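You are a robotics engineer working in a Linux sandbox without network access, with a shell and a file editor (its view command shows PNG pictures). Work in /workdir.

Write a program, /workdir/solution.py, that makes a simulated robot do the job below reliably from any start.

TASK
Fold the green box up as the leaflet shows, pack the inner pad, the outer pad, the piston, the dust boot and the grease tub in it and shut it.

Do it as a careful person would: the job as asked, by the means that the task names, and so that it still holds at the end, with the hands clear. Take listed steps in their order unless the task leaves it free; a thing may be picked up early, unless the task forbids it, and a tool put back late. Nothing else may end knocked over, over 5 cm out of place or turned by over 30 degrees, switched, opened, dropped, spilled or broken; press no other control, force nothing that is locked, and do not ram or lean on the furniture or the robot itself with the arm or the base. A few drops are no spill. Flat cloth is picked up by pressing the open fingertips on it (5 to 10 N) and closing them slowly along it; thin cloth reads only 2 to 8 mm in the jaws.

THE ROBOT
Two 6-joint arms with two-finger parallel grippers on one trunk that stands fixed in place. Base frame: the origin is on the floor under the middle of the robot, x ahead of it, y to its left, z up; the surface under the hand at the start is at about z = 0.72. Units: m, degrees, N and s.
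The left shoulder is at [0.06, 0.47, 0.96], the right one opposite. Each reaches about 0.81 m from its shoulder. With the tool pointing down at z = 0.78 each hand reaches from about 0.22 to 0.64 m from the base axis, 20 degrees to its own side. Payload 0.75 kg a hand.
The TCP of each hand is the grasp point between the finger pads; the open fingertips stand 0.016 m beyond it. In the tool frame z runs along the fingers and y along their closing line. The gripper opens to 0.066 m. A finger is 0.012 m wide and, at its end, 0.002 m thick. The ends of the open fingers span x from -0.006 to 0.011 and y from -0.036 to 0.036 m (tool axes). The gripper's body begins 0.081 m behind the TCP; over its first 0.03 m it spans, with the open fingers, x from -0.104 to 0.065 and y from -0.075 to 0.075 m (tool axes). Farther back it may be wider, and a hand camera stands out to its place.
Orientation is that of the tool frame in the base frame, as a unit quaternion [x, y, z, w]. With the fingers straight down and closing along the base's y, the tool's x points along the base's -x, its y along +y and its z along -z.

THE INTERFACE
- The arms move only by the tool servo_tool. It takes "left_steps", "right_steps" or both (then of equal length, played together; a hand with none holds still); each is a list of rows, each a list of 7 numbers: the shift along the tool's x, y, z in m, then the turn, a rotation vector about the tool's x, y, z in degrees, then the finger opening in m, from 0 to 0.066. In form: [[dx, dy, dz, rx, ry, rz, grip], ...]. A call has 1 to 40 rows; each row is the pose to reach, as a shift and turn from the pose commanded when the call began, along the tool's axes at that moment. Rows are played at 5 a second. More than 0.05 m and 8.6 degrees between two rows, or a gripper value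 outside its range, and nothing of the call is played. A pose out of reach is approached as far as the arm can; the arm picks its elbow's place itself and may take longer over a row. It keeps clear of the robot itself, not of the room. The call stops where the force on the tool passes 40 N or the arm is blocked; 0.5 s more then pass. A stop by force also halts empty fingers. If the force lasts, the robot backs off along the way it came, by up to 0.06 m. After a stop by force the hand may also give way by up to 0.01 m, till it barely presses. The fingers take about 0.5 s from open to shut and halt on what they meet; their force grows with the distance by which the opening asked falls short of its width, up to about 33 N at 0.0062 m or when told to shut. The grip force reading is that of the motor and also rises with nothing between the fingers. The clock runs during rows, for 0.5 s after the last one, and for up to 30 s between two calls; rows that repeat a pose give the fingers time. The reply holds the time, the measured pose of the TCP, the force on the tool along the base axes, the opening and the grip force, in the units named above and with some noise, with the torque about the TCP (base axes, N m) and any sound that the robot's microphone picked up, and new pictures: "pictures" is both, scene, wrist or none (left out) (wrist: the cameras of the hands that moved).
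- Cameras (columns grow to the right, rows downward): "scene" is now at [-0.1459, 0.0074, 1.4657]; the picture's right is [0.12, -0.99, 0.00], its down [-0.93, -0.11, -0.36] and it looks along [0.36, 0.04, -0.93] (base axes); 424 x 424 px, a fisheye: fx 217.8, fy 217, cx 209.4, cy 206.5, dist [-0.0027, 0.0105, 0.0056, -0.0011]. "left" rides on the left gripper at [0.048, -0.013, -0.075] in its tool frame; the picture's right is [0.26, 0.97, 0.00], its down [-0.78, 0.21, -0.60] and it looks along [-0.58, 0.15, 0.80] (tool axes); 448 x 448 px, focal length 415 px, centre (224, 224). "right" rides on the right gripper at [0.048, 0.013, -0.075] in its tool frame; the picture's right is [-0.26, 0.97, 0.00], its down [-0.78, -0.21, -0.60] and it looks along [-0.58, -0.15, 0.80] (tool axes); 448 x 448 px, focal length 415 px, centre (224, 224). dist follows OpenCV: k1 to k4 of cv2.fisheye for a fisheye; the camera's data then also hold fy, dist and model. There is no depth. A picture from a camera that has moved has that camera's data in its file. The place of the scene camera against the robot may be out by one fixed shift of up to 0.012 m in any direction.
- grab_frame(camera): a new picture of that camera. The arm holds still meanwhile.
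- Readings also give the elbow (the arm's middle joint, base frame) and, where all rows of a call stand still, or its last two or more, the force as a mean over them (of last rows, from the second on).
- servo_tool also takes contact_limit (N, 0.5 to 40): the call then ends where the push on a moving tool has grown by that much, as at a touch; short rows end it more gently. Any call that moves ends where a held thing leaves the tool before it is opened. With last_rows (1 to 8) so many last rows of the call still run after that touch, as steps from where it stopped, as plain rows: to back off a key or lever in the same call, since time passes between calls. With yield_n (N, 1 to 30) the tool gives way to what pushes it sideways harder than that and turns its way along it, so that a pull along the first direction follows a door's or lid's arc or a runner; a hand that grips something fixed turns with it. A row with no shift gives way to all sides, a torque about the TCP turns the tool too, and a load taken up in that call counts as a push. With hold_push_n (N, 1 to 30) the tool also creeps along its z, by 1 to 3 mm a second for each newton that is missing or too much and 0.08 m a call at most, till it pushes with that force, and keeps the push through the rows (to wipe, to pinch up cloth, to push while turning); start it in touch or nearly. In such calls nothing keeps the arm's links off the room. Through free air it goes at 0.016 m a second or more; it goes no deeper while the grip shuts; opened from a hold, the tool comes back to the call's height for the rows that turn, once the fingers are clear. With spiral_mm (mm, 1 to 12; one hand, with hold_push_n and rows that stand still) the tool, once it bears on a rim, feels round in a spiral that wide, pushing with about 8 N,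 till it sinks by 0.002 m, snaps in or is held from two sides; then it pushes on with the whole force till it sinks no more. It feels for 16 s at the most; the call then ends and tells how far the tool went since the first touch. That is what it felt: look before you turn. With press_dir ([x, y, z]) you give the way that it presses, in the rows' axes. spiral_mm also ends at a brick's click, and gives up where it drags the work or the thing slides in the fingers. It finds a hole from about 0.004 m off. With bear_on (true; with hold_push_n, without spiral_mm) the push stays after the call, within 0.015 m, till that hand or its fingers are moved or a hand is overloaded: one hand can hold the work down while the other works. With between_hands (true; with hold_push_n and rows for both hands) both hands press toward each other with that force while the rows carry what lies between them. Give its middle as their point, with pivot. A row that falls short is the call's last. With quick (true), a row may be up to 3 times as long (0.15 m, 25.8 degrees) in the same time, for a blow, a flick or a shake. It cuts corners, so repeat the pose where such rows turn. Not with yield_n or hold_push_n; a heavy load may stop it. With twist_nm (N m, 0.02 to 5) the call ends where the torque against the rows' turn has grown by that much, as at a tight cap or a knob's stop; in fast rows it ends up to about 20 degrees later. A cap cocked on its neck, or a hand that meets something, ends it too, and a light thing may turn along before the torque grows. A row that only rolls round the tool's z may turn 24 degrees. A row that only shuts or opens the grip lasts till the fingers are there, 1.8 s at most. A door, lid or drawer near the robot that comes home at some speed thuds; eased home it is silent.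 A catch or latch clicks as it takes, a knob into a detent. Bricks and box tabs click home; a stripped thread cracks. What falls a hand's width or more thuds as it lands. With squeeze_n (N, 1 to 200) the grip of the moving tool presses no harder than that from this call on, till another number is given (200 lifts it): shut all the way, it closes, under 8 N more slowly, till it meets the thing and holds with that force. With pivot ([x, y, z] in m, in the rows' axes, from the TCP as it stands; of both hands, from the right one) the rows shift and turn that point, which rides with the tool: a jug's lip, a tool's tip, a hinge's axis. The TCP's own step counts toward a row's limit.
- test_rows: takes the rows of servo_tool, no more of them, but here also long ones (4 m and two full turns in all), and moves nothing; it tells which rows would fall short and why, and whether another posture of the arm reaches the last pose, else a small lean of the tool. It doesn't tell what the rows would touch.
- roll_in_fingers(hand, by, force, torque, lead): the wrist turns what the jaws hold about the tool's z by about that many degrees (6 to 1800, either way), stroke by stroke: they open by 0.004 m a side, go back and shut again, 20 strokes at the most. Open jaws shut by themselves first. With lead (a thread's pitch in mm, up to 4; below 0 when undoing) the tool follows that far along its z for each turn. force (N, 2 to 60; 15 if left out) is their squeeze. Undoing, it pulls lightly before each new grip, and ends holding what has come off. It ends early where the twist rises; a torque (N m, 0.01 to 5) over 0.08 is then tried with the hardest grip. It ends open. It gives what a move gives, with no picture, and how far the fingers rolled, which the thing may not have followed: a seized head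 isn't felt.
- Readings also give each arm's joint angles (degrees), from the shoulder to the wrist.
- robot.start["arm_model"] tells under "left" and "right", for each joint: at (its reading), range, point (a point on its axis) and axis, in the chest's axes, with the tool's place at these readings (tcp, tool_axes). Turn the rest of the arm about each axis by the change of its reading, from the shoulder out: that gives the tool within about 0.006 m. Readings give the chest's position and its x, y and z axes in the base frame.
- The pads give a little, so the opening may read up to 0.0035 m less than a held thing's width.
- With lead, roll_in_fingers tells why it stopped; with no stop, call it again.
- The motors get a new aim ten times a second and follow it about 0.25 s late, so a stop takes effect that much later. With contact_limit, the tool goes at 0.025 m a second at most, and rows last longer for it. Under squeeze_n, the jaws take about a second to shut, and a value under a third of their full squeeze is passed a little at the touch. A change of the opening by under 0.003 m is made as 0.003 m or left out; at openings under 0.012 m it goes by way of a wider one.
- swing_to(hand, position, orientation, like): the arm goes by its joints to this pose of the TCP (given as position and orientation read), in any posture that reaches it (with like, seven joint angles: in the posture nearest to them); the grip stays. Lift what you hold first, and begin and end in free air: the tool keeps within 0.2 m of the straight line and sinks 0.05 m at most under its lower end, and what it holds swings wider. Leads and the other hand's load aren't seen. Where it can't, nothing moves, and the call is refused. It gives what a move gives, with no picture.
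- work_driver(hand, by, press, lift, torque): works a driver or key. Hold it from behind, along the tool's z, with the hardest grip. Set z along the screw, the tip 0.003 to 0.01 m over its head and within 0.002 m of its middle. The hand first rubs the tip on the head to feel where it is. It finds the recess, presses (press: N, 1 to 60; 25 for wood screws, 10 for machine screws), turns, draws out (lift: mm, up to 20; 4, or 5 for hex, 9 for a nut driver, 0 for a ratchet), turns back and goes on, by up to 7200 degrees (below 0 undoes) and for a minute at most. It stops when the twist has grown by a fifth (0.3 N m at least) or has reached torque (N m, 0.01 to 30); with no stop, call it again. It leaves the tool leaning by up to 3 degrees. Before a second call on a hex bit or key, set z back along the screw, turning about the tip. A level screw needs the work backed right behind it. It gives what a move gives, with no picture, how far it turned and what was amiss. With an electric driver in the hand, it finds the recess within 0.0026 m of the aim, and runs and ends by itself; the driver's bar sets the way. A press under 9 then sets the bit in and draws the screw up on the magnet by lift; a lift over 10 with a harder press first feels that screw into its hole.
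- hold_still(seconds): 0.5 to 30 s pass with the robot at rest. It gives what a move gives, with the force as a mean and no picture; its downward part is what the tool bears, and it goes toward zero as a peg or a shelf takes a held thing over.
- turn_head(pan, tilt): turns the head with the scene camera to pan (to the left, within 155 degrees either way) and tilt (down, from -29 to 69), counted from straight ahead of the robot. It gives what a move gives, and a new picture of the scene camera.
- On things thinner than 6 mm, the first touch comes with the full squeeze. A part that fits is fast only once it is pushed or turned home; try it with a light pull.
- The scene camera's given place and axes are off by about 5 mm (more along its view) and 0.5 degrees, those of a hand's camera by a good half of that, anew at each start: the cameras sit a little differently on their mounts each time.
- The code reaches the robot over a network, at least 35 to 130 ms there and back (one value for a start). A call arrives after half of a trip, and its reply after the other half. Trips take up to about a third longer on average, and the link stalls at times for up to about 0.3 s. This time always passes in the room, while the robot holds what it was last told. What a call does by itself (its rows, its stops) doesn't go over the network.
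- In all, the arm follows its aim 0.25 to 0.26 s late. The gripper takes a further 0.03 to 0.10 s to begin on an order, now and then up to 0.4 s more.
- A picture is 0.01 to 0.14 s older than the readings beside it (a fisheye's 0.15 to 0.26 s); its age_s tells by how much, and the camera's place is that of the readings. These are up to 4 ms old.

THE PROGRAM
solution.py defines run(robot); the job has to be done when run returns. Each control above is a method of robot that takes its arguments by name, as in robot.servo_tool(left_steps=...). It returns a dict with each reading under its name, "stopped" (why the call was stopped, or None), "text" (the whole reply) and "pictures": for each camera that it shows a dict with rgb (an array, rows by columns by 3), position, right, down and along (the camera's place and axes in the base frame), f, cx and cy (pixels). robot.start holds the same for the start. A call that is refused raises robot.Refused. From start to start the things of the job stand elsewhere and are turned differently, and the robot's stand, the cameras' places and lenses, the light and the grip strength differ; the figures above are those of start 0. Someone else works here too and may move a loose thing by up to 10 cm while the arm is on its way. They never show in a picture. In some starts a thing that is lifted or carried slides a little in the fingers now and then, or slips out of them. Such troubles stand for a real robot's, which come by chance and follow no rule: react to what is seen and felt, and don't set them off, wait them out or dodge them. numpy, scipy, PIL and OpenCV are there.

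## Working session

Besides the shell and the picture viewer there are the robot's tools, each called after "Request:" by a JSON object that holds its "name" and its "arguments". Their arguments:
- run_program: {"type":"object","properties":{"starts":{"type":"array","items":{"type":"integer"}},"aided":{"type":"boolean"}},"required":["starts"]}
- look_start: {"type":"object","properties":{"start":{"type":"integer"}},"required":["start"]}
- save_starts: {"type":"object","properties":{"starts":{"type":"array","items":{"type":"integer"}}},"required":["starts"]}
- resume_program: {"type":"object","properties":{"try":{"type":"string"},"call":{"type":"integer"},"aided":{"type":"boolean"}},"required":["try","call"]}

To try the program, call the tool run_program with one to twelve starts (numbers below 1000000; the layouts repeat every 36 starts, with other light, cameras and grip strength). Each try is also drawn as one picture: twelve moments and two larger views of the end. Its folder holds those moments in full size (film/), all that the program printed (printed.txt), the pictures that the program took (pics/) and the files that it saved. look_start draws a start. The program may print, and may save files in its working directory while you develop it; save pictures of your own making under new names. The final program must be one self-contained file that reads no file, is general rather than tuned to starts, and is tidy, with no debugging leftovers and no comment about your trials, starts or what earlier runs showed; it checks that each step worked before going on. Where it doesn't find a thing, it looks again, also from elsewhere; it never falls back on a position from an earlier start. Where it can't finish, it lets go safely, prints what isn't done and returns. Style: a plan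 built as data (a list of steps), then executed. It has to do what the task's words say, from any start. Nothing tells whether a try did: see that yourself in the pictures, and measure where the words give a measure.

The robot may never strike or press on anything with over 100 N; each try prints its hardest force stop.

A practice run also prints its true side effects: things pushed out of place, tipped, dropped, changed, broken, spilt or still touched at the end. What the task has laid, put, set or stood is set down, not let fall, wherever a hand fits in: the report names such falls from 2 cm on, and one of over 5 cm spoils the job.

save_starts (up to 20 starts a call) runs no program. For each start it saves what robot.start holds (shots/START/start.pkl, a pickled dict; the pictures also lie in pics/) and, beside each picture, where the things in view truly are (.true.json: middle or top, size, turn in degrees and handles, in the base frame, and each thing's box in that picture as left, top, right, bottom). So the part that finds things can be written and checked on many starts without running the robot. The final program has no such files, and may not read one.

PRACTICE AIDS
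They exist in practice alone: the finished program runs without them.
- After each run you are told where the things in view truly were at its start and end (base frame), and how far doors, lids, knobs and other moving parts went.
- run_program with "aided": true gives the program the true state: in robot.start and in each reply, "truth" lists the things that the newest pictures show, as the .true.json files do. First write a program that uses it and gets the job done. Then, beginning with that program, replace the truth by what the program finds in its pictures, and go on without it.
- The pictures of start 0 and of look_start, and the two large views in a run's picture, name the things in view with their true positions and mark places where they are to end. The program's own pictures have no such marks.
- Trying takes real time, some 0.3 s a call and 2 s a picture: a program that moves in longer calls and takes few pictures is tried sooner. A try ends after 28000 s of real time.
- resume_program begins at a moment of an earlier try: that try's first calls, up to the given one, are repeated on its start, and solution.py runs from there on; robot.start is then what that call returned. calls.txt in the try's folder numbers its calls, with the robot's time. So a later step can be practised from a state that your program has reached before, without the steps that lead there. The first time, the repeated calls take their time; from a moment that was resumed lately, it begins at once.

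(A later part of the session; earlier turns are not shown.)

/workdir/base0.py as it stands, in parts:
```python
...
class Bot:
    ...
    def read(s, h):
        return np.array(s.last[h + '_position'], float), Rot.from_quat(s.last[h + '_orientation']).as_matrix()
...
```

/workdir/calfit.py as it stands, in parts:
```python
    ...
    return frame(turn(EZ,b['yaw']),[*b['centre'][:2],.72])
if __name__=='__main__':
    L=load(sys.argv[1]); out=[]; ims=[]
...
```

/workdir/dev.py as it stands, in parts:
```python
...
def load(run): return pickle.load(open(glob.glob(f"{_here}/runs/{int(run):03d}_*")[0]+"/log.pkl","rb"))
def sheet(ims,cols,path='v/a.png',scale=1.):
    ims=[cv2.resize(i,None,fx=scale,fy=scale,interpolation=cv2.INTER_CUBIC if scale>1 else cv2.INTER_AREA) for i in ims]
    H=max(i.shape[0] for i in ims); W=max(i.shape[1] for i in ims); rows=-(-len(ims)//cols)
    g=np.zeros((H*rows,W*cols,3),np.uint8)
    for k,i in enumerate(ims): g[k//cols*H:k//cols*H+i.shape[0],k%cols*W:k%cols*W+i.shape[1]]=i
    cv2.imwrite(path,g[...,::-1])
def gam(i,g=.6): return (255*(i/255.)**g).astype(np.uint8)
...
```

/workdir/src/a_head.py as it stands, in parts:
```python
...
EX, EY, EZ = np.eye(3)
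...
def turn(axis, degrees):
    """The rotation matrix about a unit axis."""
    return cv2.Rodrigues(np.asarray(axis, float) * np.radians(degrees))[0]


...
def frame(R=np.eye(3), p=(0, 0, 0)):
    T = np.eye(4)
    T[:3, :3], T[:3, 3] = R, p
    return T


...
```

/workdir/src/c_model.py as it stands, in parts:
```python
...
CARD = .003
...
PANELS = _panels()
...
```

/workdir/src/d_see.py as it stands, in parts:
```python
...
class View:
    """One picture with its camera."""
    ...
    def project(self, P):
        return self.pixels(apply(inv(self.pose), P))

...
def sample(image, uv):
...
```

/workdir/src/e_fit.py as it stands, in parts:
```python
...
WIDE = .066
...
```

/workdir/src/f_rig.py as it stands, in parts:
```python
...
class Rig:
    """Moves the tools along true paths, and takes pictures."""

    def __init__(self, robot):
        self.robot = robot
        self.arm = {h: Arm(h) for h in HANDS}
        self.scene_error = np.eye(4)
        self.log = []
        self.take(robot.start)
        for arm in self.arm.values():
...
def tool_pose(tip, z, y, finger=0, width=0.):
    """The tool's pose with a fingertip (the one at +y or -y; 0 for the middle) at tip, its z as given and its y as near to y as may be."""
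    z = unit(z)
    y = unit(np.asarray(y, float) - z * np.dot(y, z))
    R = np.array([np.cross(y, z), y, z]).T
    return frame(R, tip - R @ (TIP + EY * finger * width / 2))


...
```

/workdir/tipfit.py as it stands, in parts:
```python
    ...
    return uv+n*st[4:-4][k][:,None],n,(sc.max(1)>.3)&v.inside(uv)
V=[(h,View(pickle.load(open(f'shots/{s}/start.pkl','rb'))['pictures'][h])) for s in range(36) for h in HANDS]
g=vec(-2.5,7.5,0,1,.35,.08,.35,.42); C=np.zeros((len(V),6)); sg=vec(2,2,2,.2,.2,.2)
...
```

```bash
cd /workdir && cat > top.py <<'E'
from dev import *
def topdown(v, x0=.1, x1=.85, y0=-.6, y1=.7, cell=.003, z=.72):
    xs=np.arange(x1,x0,-cell); ys=np.arange(y1,y0,-cell)
    Y,X=np.meshgrid(ys,xs); P=np.stack([X,Y,np.full(X.shape,z)],-1)
    im=gam(np.clip(sample(v.rgb,v.project(P)),0,255),.8).copy()
    f=lambda x,y:(int((y1-y)/cell),int((x1-x)/cell))
    return im,f
if __name__=='__main__':
    ims=[]
    for s in map(int,sys.argv[1:]):
        d=pickle.load(open(f'shots/{s}/start.pkl','rb')); v=View(d['pictures']['scene']); im,f=topdown(v)
        B=frame(p=(.4,.08,.72))
        for _,_,_,o in PANELS.values(): cv2.polylines(im,[np.array([f(*(p+B[:2,3])) for p in o])],True,(255,0,255))
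        cv2.putText(im,str(s),(5,20),0,.7,(255,255,0),2); ims.append(im)
    sheet(ims,3)
E
python3 top.py 0 1 2 4 7 9 13 20 21 27 31 33
```

```text
(no output)
```

View /workdir/v/a.png

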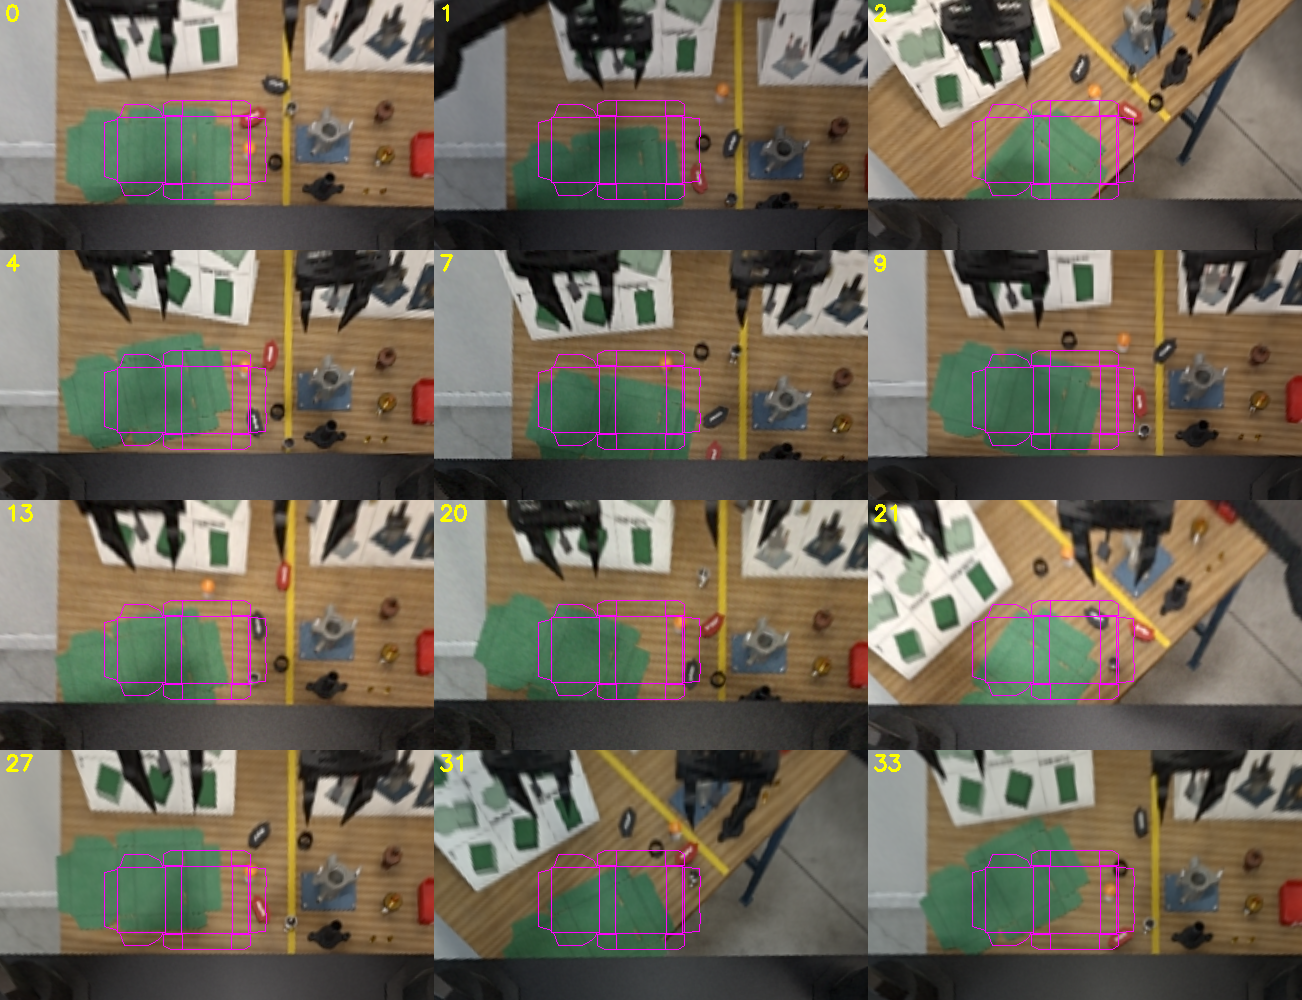

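```bash
cd /workdir && cat > src/m_crease.py <<'E'
# ---------------------------------------------------------------- creasing a panel with one hand
# A crease's axes: origin on the table under the hinge, x toward the panel that stays flat, z up.
# The inner fingertip presses that panel down while the outer one takes the other panel over.

MOST_TILT = 45.


def face_point(radius, angle):
    """A point of a folded panel's outer face, as x and z in its crease's axes."""
    c, s = np.cos(np.radians(angle)), np.sin(np.radians(angle))
    return np.stack([-radius * c - CARD / 2 * s, CARD / 2 + radius * s - CARD / 2 * c], -1)


def touching(length, angle, inset, tilt):
    """The opening at which the outer finger touches the panel, and how far its tip then is from the panel's edge."""
    c, s = np.cos(np.radians(tilt)), np.sin(np.radians(tilt))
    points = face_point(np.linspace(0, length, 97), angle) - (inset, CARD)
    across, up = points @ (-c, s), points @ (s, c)
    if up[-1] <= 0:
        return across[-1], up[-1]
    width = (across - .1 * up)[up >= 0].max()
    return width, np.hypot(across[-1] - width, up[-1])


def pinch_path(length, angle, goal):
    """One pass on a panel that stands at angle: where the inner fingertip goes, the tilts and openings, and the bend that they give."""
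    tilt = -2. if angle < 20 else 3.
    inset = min(WIDE - .0045 - touching(length, angle, 0., tilt)[0], length + .008)
    width, overlap = touching(length, angle, inset, tilt)
    path, tilts = [(tilt, width)], np.arange(-2, MOST_TILT + .1, .5)
    flatten = inset > length - .004
    for bend in np.linspace(angle, goal if flatten else min(goal, 128), 24)[1:]:
        wanted = max(min(overlap, length - .026), overlap - .0006 * (bend - angle)) if flatten else overlap
        found = np.array([touching(length, bend, inset, t) for t in tilts])
        k = np.abs(found[:, 1] - wanted).argmin()
        path.append((tilts[k], found[k, 0]))
        if tilts[k] == MOST_TILT and bend < 88:
            break
    return inset, path, bend


def jaw_pose(crease, point, tilt, width, lean, side, finger=1):
    """The tool's pose with its inner (1) or outer (-1) fingertip at a point of a crease's x and z."""
    z = turn(EY, tilt) @ turn(EX, lean) @ -EZ
    return crease @ tool_pose((point[0], 0, point[1]), z, side * turn(EY, tilt) @ EX, side * finger, width)
E
cat > /tmp/t.py <<'E'
from dev import *
for L,goal in ((.0477,142),(.040,172)):
    a=0
    for k in range(4):
        d,p,b=pinch_path(L,a,goal); print(L,'from %.0f d %.1f to %.0f'%(a,d*1000,b),' '.join('%.0f/%.0f'%(t,w*1000) for t,w in p[::2]+p[-1:])); a=.56*(b-14.5)
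        if b>=goal: break
E
python3 - <<'E'
import sys; sys.path.insert(0,'/workdir'); exec(open('/tmp/t.py').read())
E
```

```text
0.0477 from 0 d 13.7 to 61 -2/61 6/61 16/60 24/59 33/58 42/56 45/55
0.0477 from 26 d 18.7 to 128 3/62 9/60 16/59 22/57 28/55 34/53 41/50 45/46 45/40 45/34 45/27 45/20 45/16
0.0477 from 64 d 40.8 to 128 3/62 5/59 7/56 8/53 10/49 12/46 12/42 12/41 12/40 12/39 12/38 12/37 12/36
0.0477 from 64 d 40.8 to 128 3/62 5/59 7/56 8/53 10/49 12/46 12/42 12/41 12/40 12/39 12/38 12/37 12/36
0.04 from 0 d 21.4 to 72 -2/61 6/61 12/60 20/59 28/57 35/55 43/52 45/50
0.04 from 32 d 27.7 to 128 3/62 8/60 12/58 17/56 22/53 26/51 30/47 34/44 39/40 43/36 45/32 45/26 45/23
0.04 from 64 d 43.9 to 172 3/62 11/60 20/59 28/56 30/50 32/44 34/39 34/34 34/30 30/26 26/22 16/20 11/18
```

```bash
cd /workdir && ls -la . src exp && wc -l src/*.py exp/*.py
```

```text
.:
total 41196
drwxr-xr-x 10 agent agent     4096 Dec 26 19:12 .
drwxr-xr-x 22 root  root      4096 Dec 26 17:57 ..
drwxr-xr-x  2 agent agent     4096 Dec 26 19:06 __pycache__
-rw-r--r--  1 agent agent     1547 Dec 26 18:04 base0.py
-rwxr-xr-x  1 agent agent      858 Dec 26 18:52 build.sh
-rw-r--r--  1 agent agent     2473 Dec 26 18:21 bundle.py
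-rw-r--r--  1 agent agent 42048488 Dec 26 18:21 cal4.pkl
-rw-r--r--  1 agent agent     3564 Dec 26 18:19 calfit.py
-rw-r--r--  1 agent agent     1395 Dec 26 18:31 dev.py
-rw-r--r--  1 agent agent     2006 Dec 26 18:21 errfit.py
drwxr-xr-x  2 agent agent     4096 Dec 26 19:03 exp
-rw-r--r--  1 agent agent     1137 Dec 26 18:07 geo.py
drwxr-xr-x  2 agent agent     4096 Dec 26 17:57 pics
-rw-r--r--  1 agent agent     2503 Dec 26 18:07 rect.py
drwxr-xr-x 18 agent agent     4096 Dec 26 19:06 runs
drwxr-xr-x 38 agent agent     4096 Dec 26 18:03 shots
-rw-r--r--  1 agent agent    41250 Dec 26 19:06 solution.py
drwxr-xr-x  2 agent agent     4096 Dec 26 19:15 src
drwxr-xr-x  3 agent agent     4096 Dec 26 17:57 start0
-rw-r--r--  1 agent agent      702 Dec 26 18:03 tab.py
-rw-r--r--  1 agent agent     2644 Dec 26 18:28 tipfit.py
-rw-r--r--  1 agent agent      756 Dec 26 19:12 top.py
drwxr-xr-x  2 agent agent     4096 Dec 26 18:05 v

exp:
total 60
drwxr-xr-x  2 agent agent 4096 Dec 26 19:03 .
drwxr-xr-x 10 agent agent 4096 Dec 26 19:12 ..
-rw-r--r--  1 agent agent 1659 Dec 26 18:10 calib.py
-rw-r--r--  1 agent agent 3841 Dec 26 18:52 devkit.py
-rw-r--r--  1 agent agent 3913 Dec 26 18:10 e_move0.old
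-rw-r--r--  1 agent agent 1650 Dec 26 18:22 fric.py
-rw-r--r--  1 agent agent 1503 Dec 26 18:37 side1.py
-rw-r--r--  1 agent agent  957 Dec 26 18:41 side2.py
-rw-r--r--  1 agent agent 1316 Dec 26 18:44 side3.py
-rw-r--r--  1 agent agent 1335 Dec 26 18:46 side4.py
-rw-r--r--  1 agent agent 1615 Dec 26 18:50 side5.py
-rw-r--r--  1 agent agent 1543 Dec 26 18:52 side6.py
-rw-r--r--  1 agent agent 2515 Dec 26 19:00 side7.py
-rw-r--r--  1 agent agent 1579 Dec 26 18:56 side8.py
-rw-r--r--  1 agent agent 1371 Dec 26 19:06 side9.py

src:
total 52
drwxr-xr-x  2 agent agent  4096 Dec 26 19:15 .
drwxr-xr-x 10 agent agent  4096 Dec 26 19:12 ..
-rw-r--r--  1 agent agent  1262 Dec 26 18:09 a_head.py
-rw-r--r--  1 agent agent  2483 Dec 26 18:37 b_kin.py
-rw-r--r--  1 agent agent  2490 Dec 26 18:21 c_model.py
-rw-r--r--  1 agent agent  7343 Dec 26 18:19 d_see.py
-rw-r--r--  1 agent agent  8081 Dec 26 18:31 e_fit.py
-rw-r--r--  1 agent agent 11823 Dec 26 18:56 f_rig.py
-rw-r--r--  1 agent agent  2322 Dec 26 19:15 m_crease.py
   58 src/a_head.py
   51 src/b_kin.py
   47 src/c_model.py
  147 src/d_see.py
  145 src/e_fit.py
  241 src/f_rig.py
   45 src/m_crease.py
   28 exp/calib.py
   68 exp/devkit.py
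   23 exp/fric.py
   24 exp/side1.py
   16 exp/side2.py
   22 exp/side3.py
   22 exp/side4.py
   24 exp/side5.py
   24 exp/side6.py
   39 exp/side7.py
   23 exp/side8.py
   25 exp/side9.py
 1072 total
```

```bash
cd /workdir && cat src/a_head.py src/b_kin.py src/c_model.py src/d_see.py
```

```text
import numpy as np
import cv2
from scipy.spatial.transform import Rotation

HANDS = ('left', 'right')
EX, EY, EZ = np.eye(3)


# ---------------------------------------------------------------- rigid motions

def vec(*v):
    return np.array(v, float)


def unit(v):
    return np.asarray(v, float) / np.linalg.norm(v)


def turn(axis, degrees):
    """The rotation matrix about a unit axis."""
    return cv2.Rodrigues(np.asarray(axis, float) * np.radians(degrees))[0]


def rotvec(R):
    """The rotation vector of a matrix, in radians."""
    return Rotation.from_matrix(R).as_rotvec()


def frame(R=np.eye(3), p=(0, 0, 0)):
    T = np.eye(4)
    T[:3, :3], T[:3, 3] = R, p
    return T


def inv(T):
    return frame(T[:3, :3].T, -T[:3, :3].T @ T[:3, 3])


def apply(T, points):
    return np.asarray(points, float) @ T[:3, :3].T + T[:3, 3]


def hinge(axis, point, degrees):
    """The motion that turns about a line."""
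    R = turn(axis, degrees)
    return frame(R, point - R @ point)


def blend(A, B, s):
    """The pose a share s of the way from A to B."""
    w = rotvec(A[:3, :3].T @ B[:3, :3])
    return frame(A[:3, :3] @ cv2.Rodrigues(w * s)[0], A[:3, 3] + s * (B[:3, 3] - A[:3, 3]))


def wrap(degrees):
    return (degrees + 180) % 360 - 180


# ---------------------------------------------------------------- the arms' geometry

UPPER, ELBOW_SET, FORE, HAND = np.hypot(.3, .06), np.degrees(np.arctan2(.06, .3)), .3, .2
Q_LOW, Q_HIGH = vec(-175, -104, 2, -175, -105, -175), vec(175, 70, 178, 175, 126, 175)
SIDE = {'left': 1., 'right': -1.}
SHOULDER = {h: vec(.06, .47 * SIDE[h], .96) for h in HANDS}
MIRROR = np.diag([1., -1., 1.])


def links(hand, q):
    """The tool's pose, and a point and the axis of each joint, at the joint angles q (degrees)."""
    s = SIDE[hand]
    A = turn(EZ, -s * q[0])
    elbow = SHOULDER[hand] + A @ turn(EY, q[1] + ELBOW_SET) @ EZ * UPPER
    B = A @ turn(EY, q[1] + q[2] - 90)
    wrist = elbow + B[:, 0] * FORE
    C = B @ turn(EX, -s * q[3]) @ turn(EY, q[4])
    T = frame(C @ turn(EX, -s * q[5]) @ turn(EY, 90), wrist + C[:, 0] * HAND)
    points = np.array([SHOULDER[hand], SHOULDER[hand], elbow, wrist, wrist, wrist])
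    axes = np.array([-s * EZ, A[:, 1], A[:, 1], -s * B[:, 0], C[:, 1], -s * C[:, 0]])
    return T, points, axes


def jacobian(hand, q):
    """Shift and turn of the TCP for each radian of each joint."""
    T, points, axes = links(hand, q)
    return np.vstack([np.cross(axes, T[:3, 3] - points).T, axes.T])


def joints_for(hand, T, like=None):
    """The joint angles that give the tool pose T (elbow up), or None if the wrist cannot get there."""
    s = SIDE[hand]
    w = T[:3, 3] - T[:3, 2] * HAND - SHOULDER[hand]
    d = np.linalg.norm(w)
    if not .05 < d < UPPER + FORE - 1e-4:
        return None
    q0 = -s * np.degrees(np.arctan2(w[1], w[0]))
    rise = np.degrees(np.arcsin(w[2] / d))
    q1 = 90 - rise - np.degrees(np.arccos((UPPER ** 2 + d * d - FORE ** 2) / (2 * UPPER * d))) - ELBOW_SET
    q2 = 180 + ELBOW_SET - np.degrees(np.arccos((UPPER ** 2 + FORE ** 2 - d * d) / (2 * UPPER * FORE)))
    M = (turn(EZ, -s * q0) @ turn(EY, q1 + q2 - 90)).T @ T[:3, :3] @ turn(EY, -90)
    a, b, c = np.degrees([np.arctan2(M[1, 0], -M[2, 0]), np.arccos(np.clip(M[0, 0], -1, 1)), np.arctan2(M[0, 1], M[0, 2])])
    both = [vec(q0, q1, q2, -s * a, b, -s * c), vec(q0, q1, q2, wrap(180 - s * a), -b, wrap(180 - s * c))]
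    return both[0] if like is None else min(both, key=lambda q: np.abs(q - like).sum())


def slack(q):
    """How many degrees the joints have left to their limits; a nearly straight elbow or wrist counts as a limit."""
    return -90. if q is None else min((q - Q_LOW).min(), (Q_HIGH - q).min(), q[2] - ELBOW_SET - 10, abs(q[4]) - 9)


# ---------------------------------------------------------------- the box's geometry
# Box axes: origin under the middle of the floor, X along the front wall, Y toward the lid, Z up.

CARD = .003


def _both(half):
    return half + [(-x, y) for x, y in half[::-1]]


def _panels():
    """name: (parent, hinge point, hinge axis, outline), all in the flat blank, from millimetres."""
    table = {
        'floor': (None, (0, 0), EX, _both([(101.5, -76.5), (101.5, 76.5)])),
        'front': ('floor', (0, -76.5), -EX, _both([(101.5, -124.7), (101.5, -76.5)])),
        'top': ('front', (0, -124.7), -EX, _both([(98.5, -131.5), (98.5, -124.7)])),
        'inner': ('top', (0, -131.5), -EX, _both([(38.5, -176.3), (40, -179.3), (71.5, -179.3), (73.5, -176.3), (94.7, -176.3), (98.7, -131.5)])),
        'back': ('floor', (0, 76.5), EX, _both([(101.5, 76.5), (101.5, 124.7)])),
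        'lid': ('back', (0, 124.7), EX, _both([(97.5, 124.7), (97.5, 267.8)])),
        'flap': ('lid', (0, 267.8), EX, _both([(91.8, 267.8), (81, 307.2)])),
    }
    for s, tag in ((-1, 'L'), (1, 'R')):
        def put(name, parent, point, axis, outline):
            table[name + tag] = (parent, (s * point[0], point[1]), axis, [(s * x, y) for x, y in outline][::s])
        put('side', 'floor', (101.5, 0), -s * EY, [(101.5, -73.3), (149.2, -73.3), (149.2, 73.3), (101.5, 73.3)])
        put('fear', 'side' + tag, (126, -73.3), -EX, [(104.3, -132.4), (137, -132.4), (147.2, -113), (147.2, -73.3), (104.3, -73.3)])
        put('bear', 'side' + tag, (126, 73.3), EX, [(104.3, 73.3), (147.2, 73.3), (147.2, 108), (137, 128.3), (104.3, 128.3)])
        put('wing', 'lid', (97.2, 196), -s * EY, [(97.2, 130.5), (103, 131.8), (110, 135.1), (117, 142), (125, 152.9), (137, 173.3), (137, 246), (97.2, 260.1)])
    return {name: (parent, vec(*point, 1.5) / 1000, axis, np.array(outline, float) / 1000)
            for name, (parent, point, axis, outline) in table.items()}


PANELS = _panels()
FOLDS = [name for name in PANELS if name != 'floor']
SLOTS = [np.array([(s * x, y) for x, y in ((37.6, -71.8), (74, -71.8), (74, -67.4), (37.6, -67.4))][::s]) / 1000 for s in (-1, 1)]


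def panel_frames(angles):
    """Where each panel's flat coordinates go in box axes, at these fold angles (degrees)."""
    F = {'floor': np.eye(4)}
    for name in FOLDS:
        parent, point, axis, _ = PANELS[name]
        a = angles.get(name, 0.)
        F[name] = F[parent] @ hinge(axis, point, a) if a else F[parent]
    return F


# ---------------------------------------------------------------- pictures

class View:
    """One picture with its camera."""

    def __init__(self, picture, pose=None, own_fingers=None):
        self.rgb = np.asarray(picture['rgb'], np.float32)
        self.pose = frame(np.array([picture[k] for k in ('right', 'down', 'along')]).T, picture['position']) if pose is None else pose
        self.focal = vec(picture['f'], picture.get('fy', picture['f']))
        self.centre = vec(picture['cx'], picture['cy']) - .5
        self.dist = np.asarray(picture['dist'], float) if picture.get('model') == 'fisheye' else None
        r, g, b = cv2.split(cv2.GaussianBlur(self.rgb, (0, 0), .7))
        self.light = (r + g + b) / 3
        self.green = np.clip(np.minimum(g - (r + b) / 2, g - r + .3 * self.light), 0, None)
        self.share = self.green / (self.light + 8)
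        self.hidden = np.zeros(self.light.shape, np.float32) if own_fingers is None else own_fingers

    def pixels(self, P):
        """Where points, given in camera axes, lie in the picture."""
        if self.dist is None:
            return P[..., :2] / np.maximum(P[..., 2:], 1e-3) * self.focal + self.centre
        r = np.maximum(np.linalg.norm(P[..., :2], axis=-1, keepdims=True), 1e-9)
        t = np.arctan2(r, P[..., 2:])
        return P[..., :2] / r * t * np.polyval([*self.dist[::-1], 1], t * t) * self.focal + self.centre

    def rays(self, uv):
        """The directions, in camera axes, of these pixels."""
        m = (uv - self.centre) / self.focal
        if self.dist is None:
            d = np.concatenate([m, np.ones_like(m[..., :1])], -1)
            return d / np.linalg.norm(d, axis=-1, keepdims=True)
        r = np.maximum(np.linalg.norm(m, axis=-1, keepdims=True), 1e-9)
        t = r
        for _ in range(4):
            t = r / np.polyval([*self.dist[::-1], 1], t * t)
        return np.concatenate([m / r * np.sin(t), np.cos(t)], -1)

    def project(self, P):
        return self.pixels(apply(inv(self.pose), P))

    def onto(self, uv, height):
        """Where the pixels' rays meet a level plane."""
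        d = self.rays(np.asarray(uv, float)) @ self.pose[:3, :3].T
        return self.pose[:3, 3] + d * (height - self.pose[2, 3]) / np.minimum(d[..., 2:], -1e-3)

    def inside(self, uv, margin=3):
        return ((uv > margin) & (uv < np.array(self.light.shape[::-1]) - 1 - margin)).all(-1)


def sample(image, uv):
    uv = np.asarray(uv, np.float32)
    shape = uv.shape[:-1]
    if uv.size == 0:
        return np.zeros(shape + image.shape[2:], np.float32)
    grid = uv if uv.ndim == 3 else uv.reshape(-1, 1, 2)
    return cv2.remap(image, grid[..., 0], grid[..., 1], cv2.INTER_LINEAR, borderMode=cv2.BORDER_REPLICATE).reshape(shape + image.shape[2:])


def _rim(outline, hole=False, step=.004):
    """Points along an outline, with the outward direction at each."""
    points, normals = [], []
    for a, b in zip(outline, np.roll(outline, -1, 0)):
        n = int(round(np.linalg.norm(b - a) / step))
        d = unit(b - a) * (-1 if hole else 1)
        points += [a + (b - a) * (k + .5) / n for k in range(n)]
        normals += [(d[1], -d[0])] * n
    return np.array(points), np.array(normals)


def _stencil(name):
    """A panel as a mask of two cells a millimetre, and the corner where it begins."""
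    outline = PANELS[name][3]
    corner = outline.min(0) - .002
    mask = np.zeros(np.ceil((outline.max(0) + .002 - corner) * 2000).astype(int)[::-1], np.uint8)
    for shape, value in [(outline, 1)] + [(slot, 0) for slot in SLOTS if name == 'floor']:
        cv2.fillPoly(mask, [np.round((shape - corner) * 32000).astype(np.int32)], value, shift=4)
    return mask, corner


NAMES = list(PANELS)
STENCILS = [_stencil(name) for name in NAMES]
_rims = [(k, *_rim(PANELS[name][3])) for k, name in enumerate(NAMES)] + [(0, *_rim(slot, True)) for slot in SLOTS]
RIM_PANEL = np.concatenate([np.full(len(p), k) for k, p, n in _rims])
RIM_POINT = np.vstack([p for k, p, n in _rims])
RIM_NORMAL = np.vstack([n for k, p, n in _rims])


def _carries(fold, name):
    return name is not None and (name == fold or _carries(fold, PANELS[name][0]))


CARRIES = {fold: np.array([_carries(fold, name) for name in NAMES]) for fold in FOLDS}


def cast(to_camera, rays):
    """For each ray the first panel that it meets (-1 for none) and how far off; to_camera holds each panel's frame."""
    hit, depth = np.full(len(rays), -1), np.full(len(rays), np.inf)
    for k, (mask, corner) in enumerate(STENCILS):
        T = inv(to_camera[k])
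        o, d = T[:3, 3], rays @ T[:3, :3].T
        t = ((CARD if o[2] > CARD / 2 else 0.) - o[2]) / np.where(np.abs(d[:, 2]) < 1e-6, 1e-6, d[:, 2])
        cell = np.clip(np.round((o[:2] + d[:, :2] * t[:, None] - corner) * 2000), 0, np.array(mask.shape[::-1]) - 1).astype(int)
        near = (mask[cell[:, 1], cell[:, 0]] > 0) & (t > .01) & (t < depth)
        hit[near], depth[near] = k, t[near]
    return hit, depth


def visible_rim(view, box_to_camera, frames):
    """The rim points that the camera should see: their panels, places in camera axes, pixels,
    outward directions in the picture, and the panel seen just outside of each (-1 for none)."""
    to_camera = np.array([box_to_camera @ frames[name] for name in NAMES])
    eye = np.array([inv(T)[2, 3] for T in to_camera]) - CARD / 2
    local = np.column_stack([RIM_POINT, np.where(eye > 0, CARD, 0.)[RIM_PANEL]])
    R = to_camera[RIM_PANEL, :3, :3]
    P = np.einsum('nij,nj->ni', R, local) + to_camera[RIM_PANEL, :3, 3]
    out = np.einsum('nij,nj->ni', R[:, :, :2], RIM_NORMAL)
    along = np.einsum('nij,nj->ni', R[:, :, :2], RIM_NORMAL[:, ::-1] * (-1, 1))
    uv = view.pixels(P)
    keep = (P[:, 2] > .03) & view.inside(uv) & (np.abs(eye)[RIM_PANEL] > .12 * np.linalg.norm(P, axis=1))
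    panel, P, uv, out, along = RIM_PANEL[keep], P[keep], uv[keep], out[keep], along[keep]
    normal = (view.pixels(P + 1e-4 * along) - uv)[:, ::-1] * (1, -1)
    normal /= np.maximum(np.linalg.norm(normal, axis=1, keepdims=True), 1e-9)
    normal *= np.sign((normal * (view.pixels(P + 1e-4 * out) - uv)).sum(1))[:, None]
    hit, _ = cast(to_camera, view.rays(np.vstack([uv - 2 * normal, uv + 2 * normal])))
    own, beyond = np.split(hit, 2)
    keep = own == panel
    return panel[keep], P[keep], uv[keep], normal[keep], beyond[keep]


def green_edges(view, uv, normal, reach):
    """How far along each normal the green ends, and whether such an edge was found."""
    steps = np.arange(-reach - 2, reach + 2.01, .5)
    line = uv[:, None] + normal[:, None] * steps[:, None]
    green, share, hidden = sample(view.green, line), sample(view.share, line), sample(view.hidden, line)
    inner, outer = green[:, :-8], green[:, 8:]
    at = steps[4:-4]
    fall = (green[:, 3:-5] - green[:, 5:-3]) / (inner + 4)
    good = (share[:, :-8] > .16) & (outer < .55 * inner) & (hidden[:, 8:] < .5) & (hidden[:, :-8] < .5) & view.inside(line[:, 4:-4])
    score = np.where(good, fall * np.exp(-.7 * (at / reach) ** 2), 0)
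    k = np.clip(score.argmax(1), 1, len(at) - 2)
    rows = np.arange(len(uv))
    slope = green[:, 3:-5] - green[:, 5:-3]
    a, b, c = slope[rows, k - 1], slope[rows, k], slope[rows, k + 1]
    fine = np.clip(.5 * (a - c) / np.minimum(a - 2 * b + c, -1e-6), -1, 1)
    return at[k] + .5 * fine, score[rows, k] > .06
```

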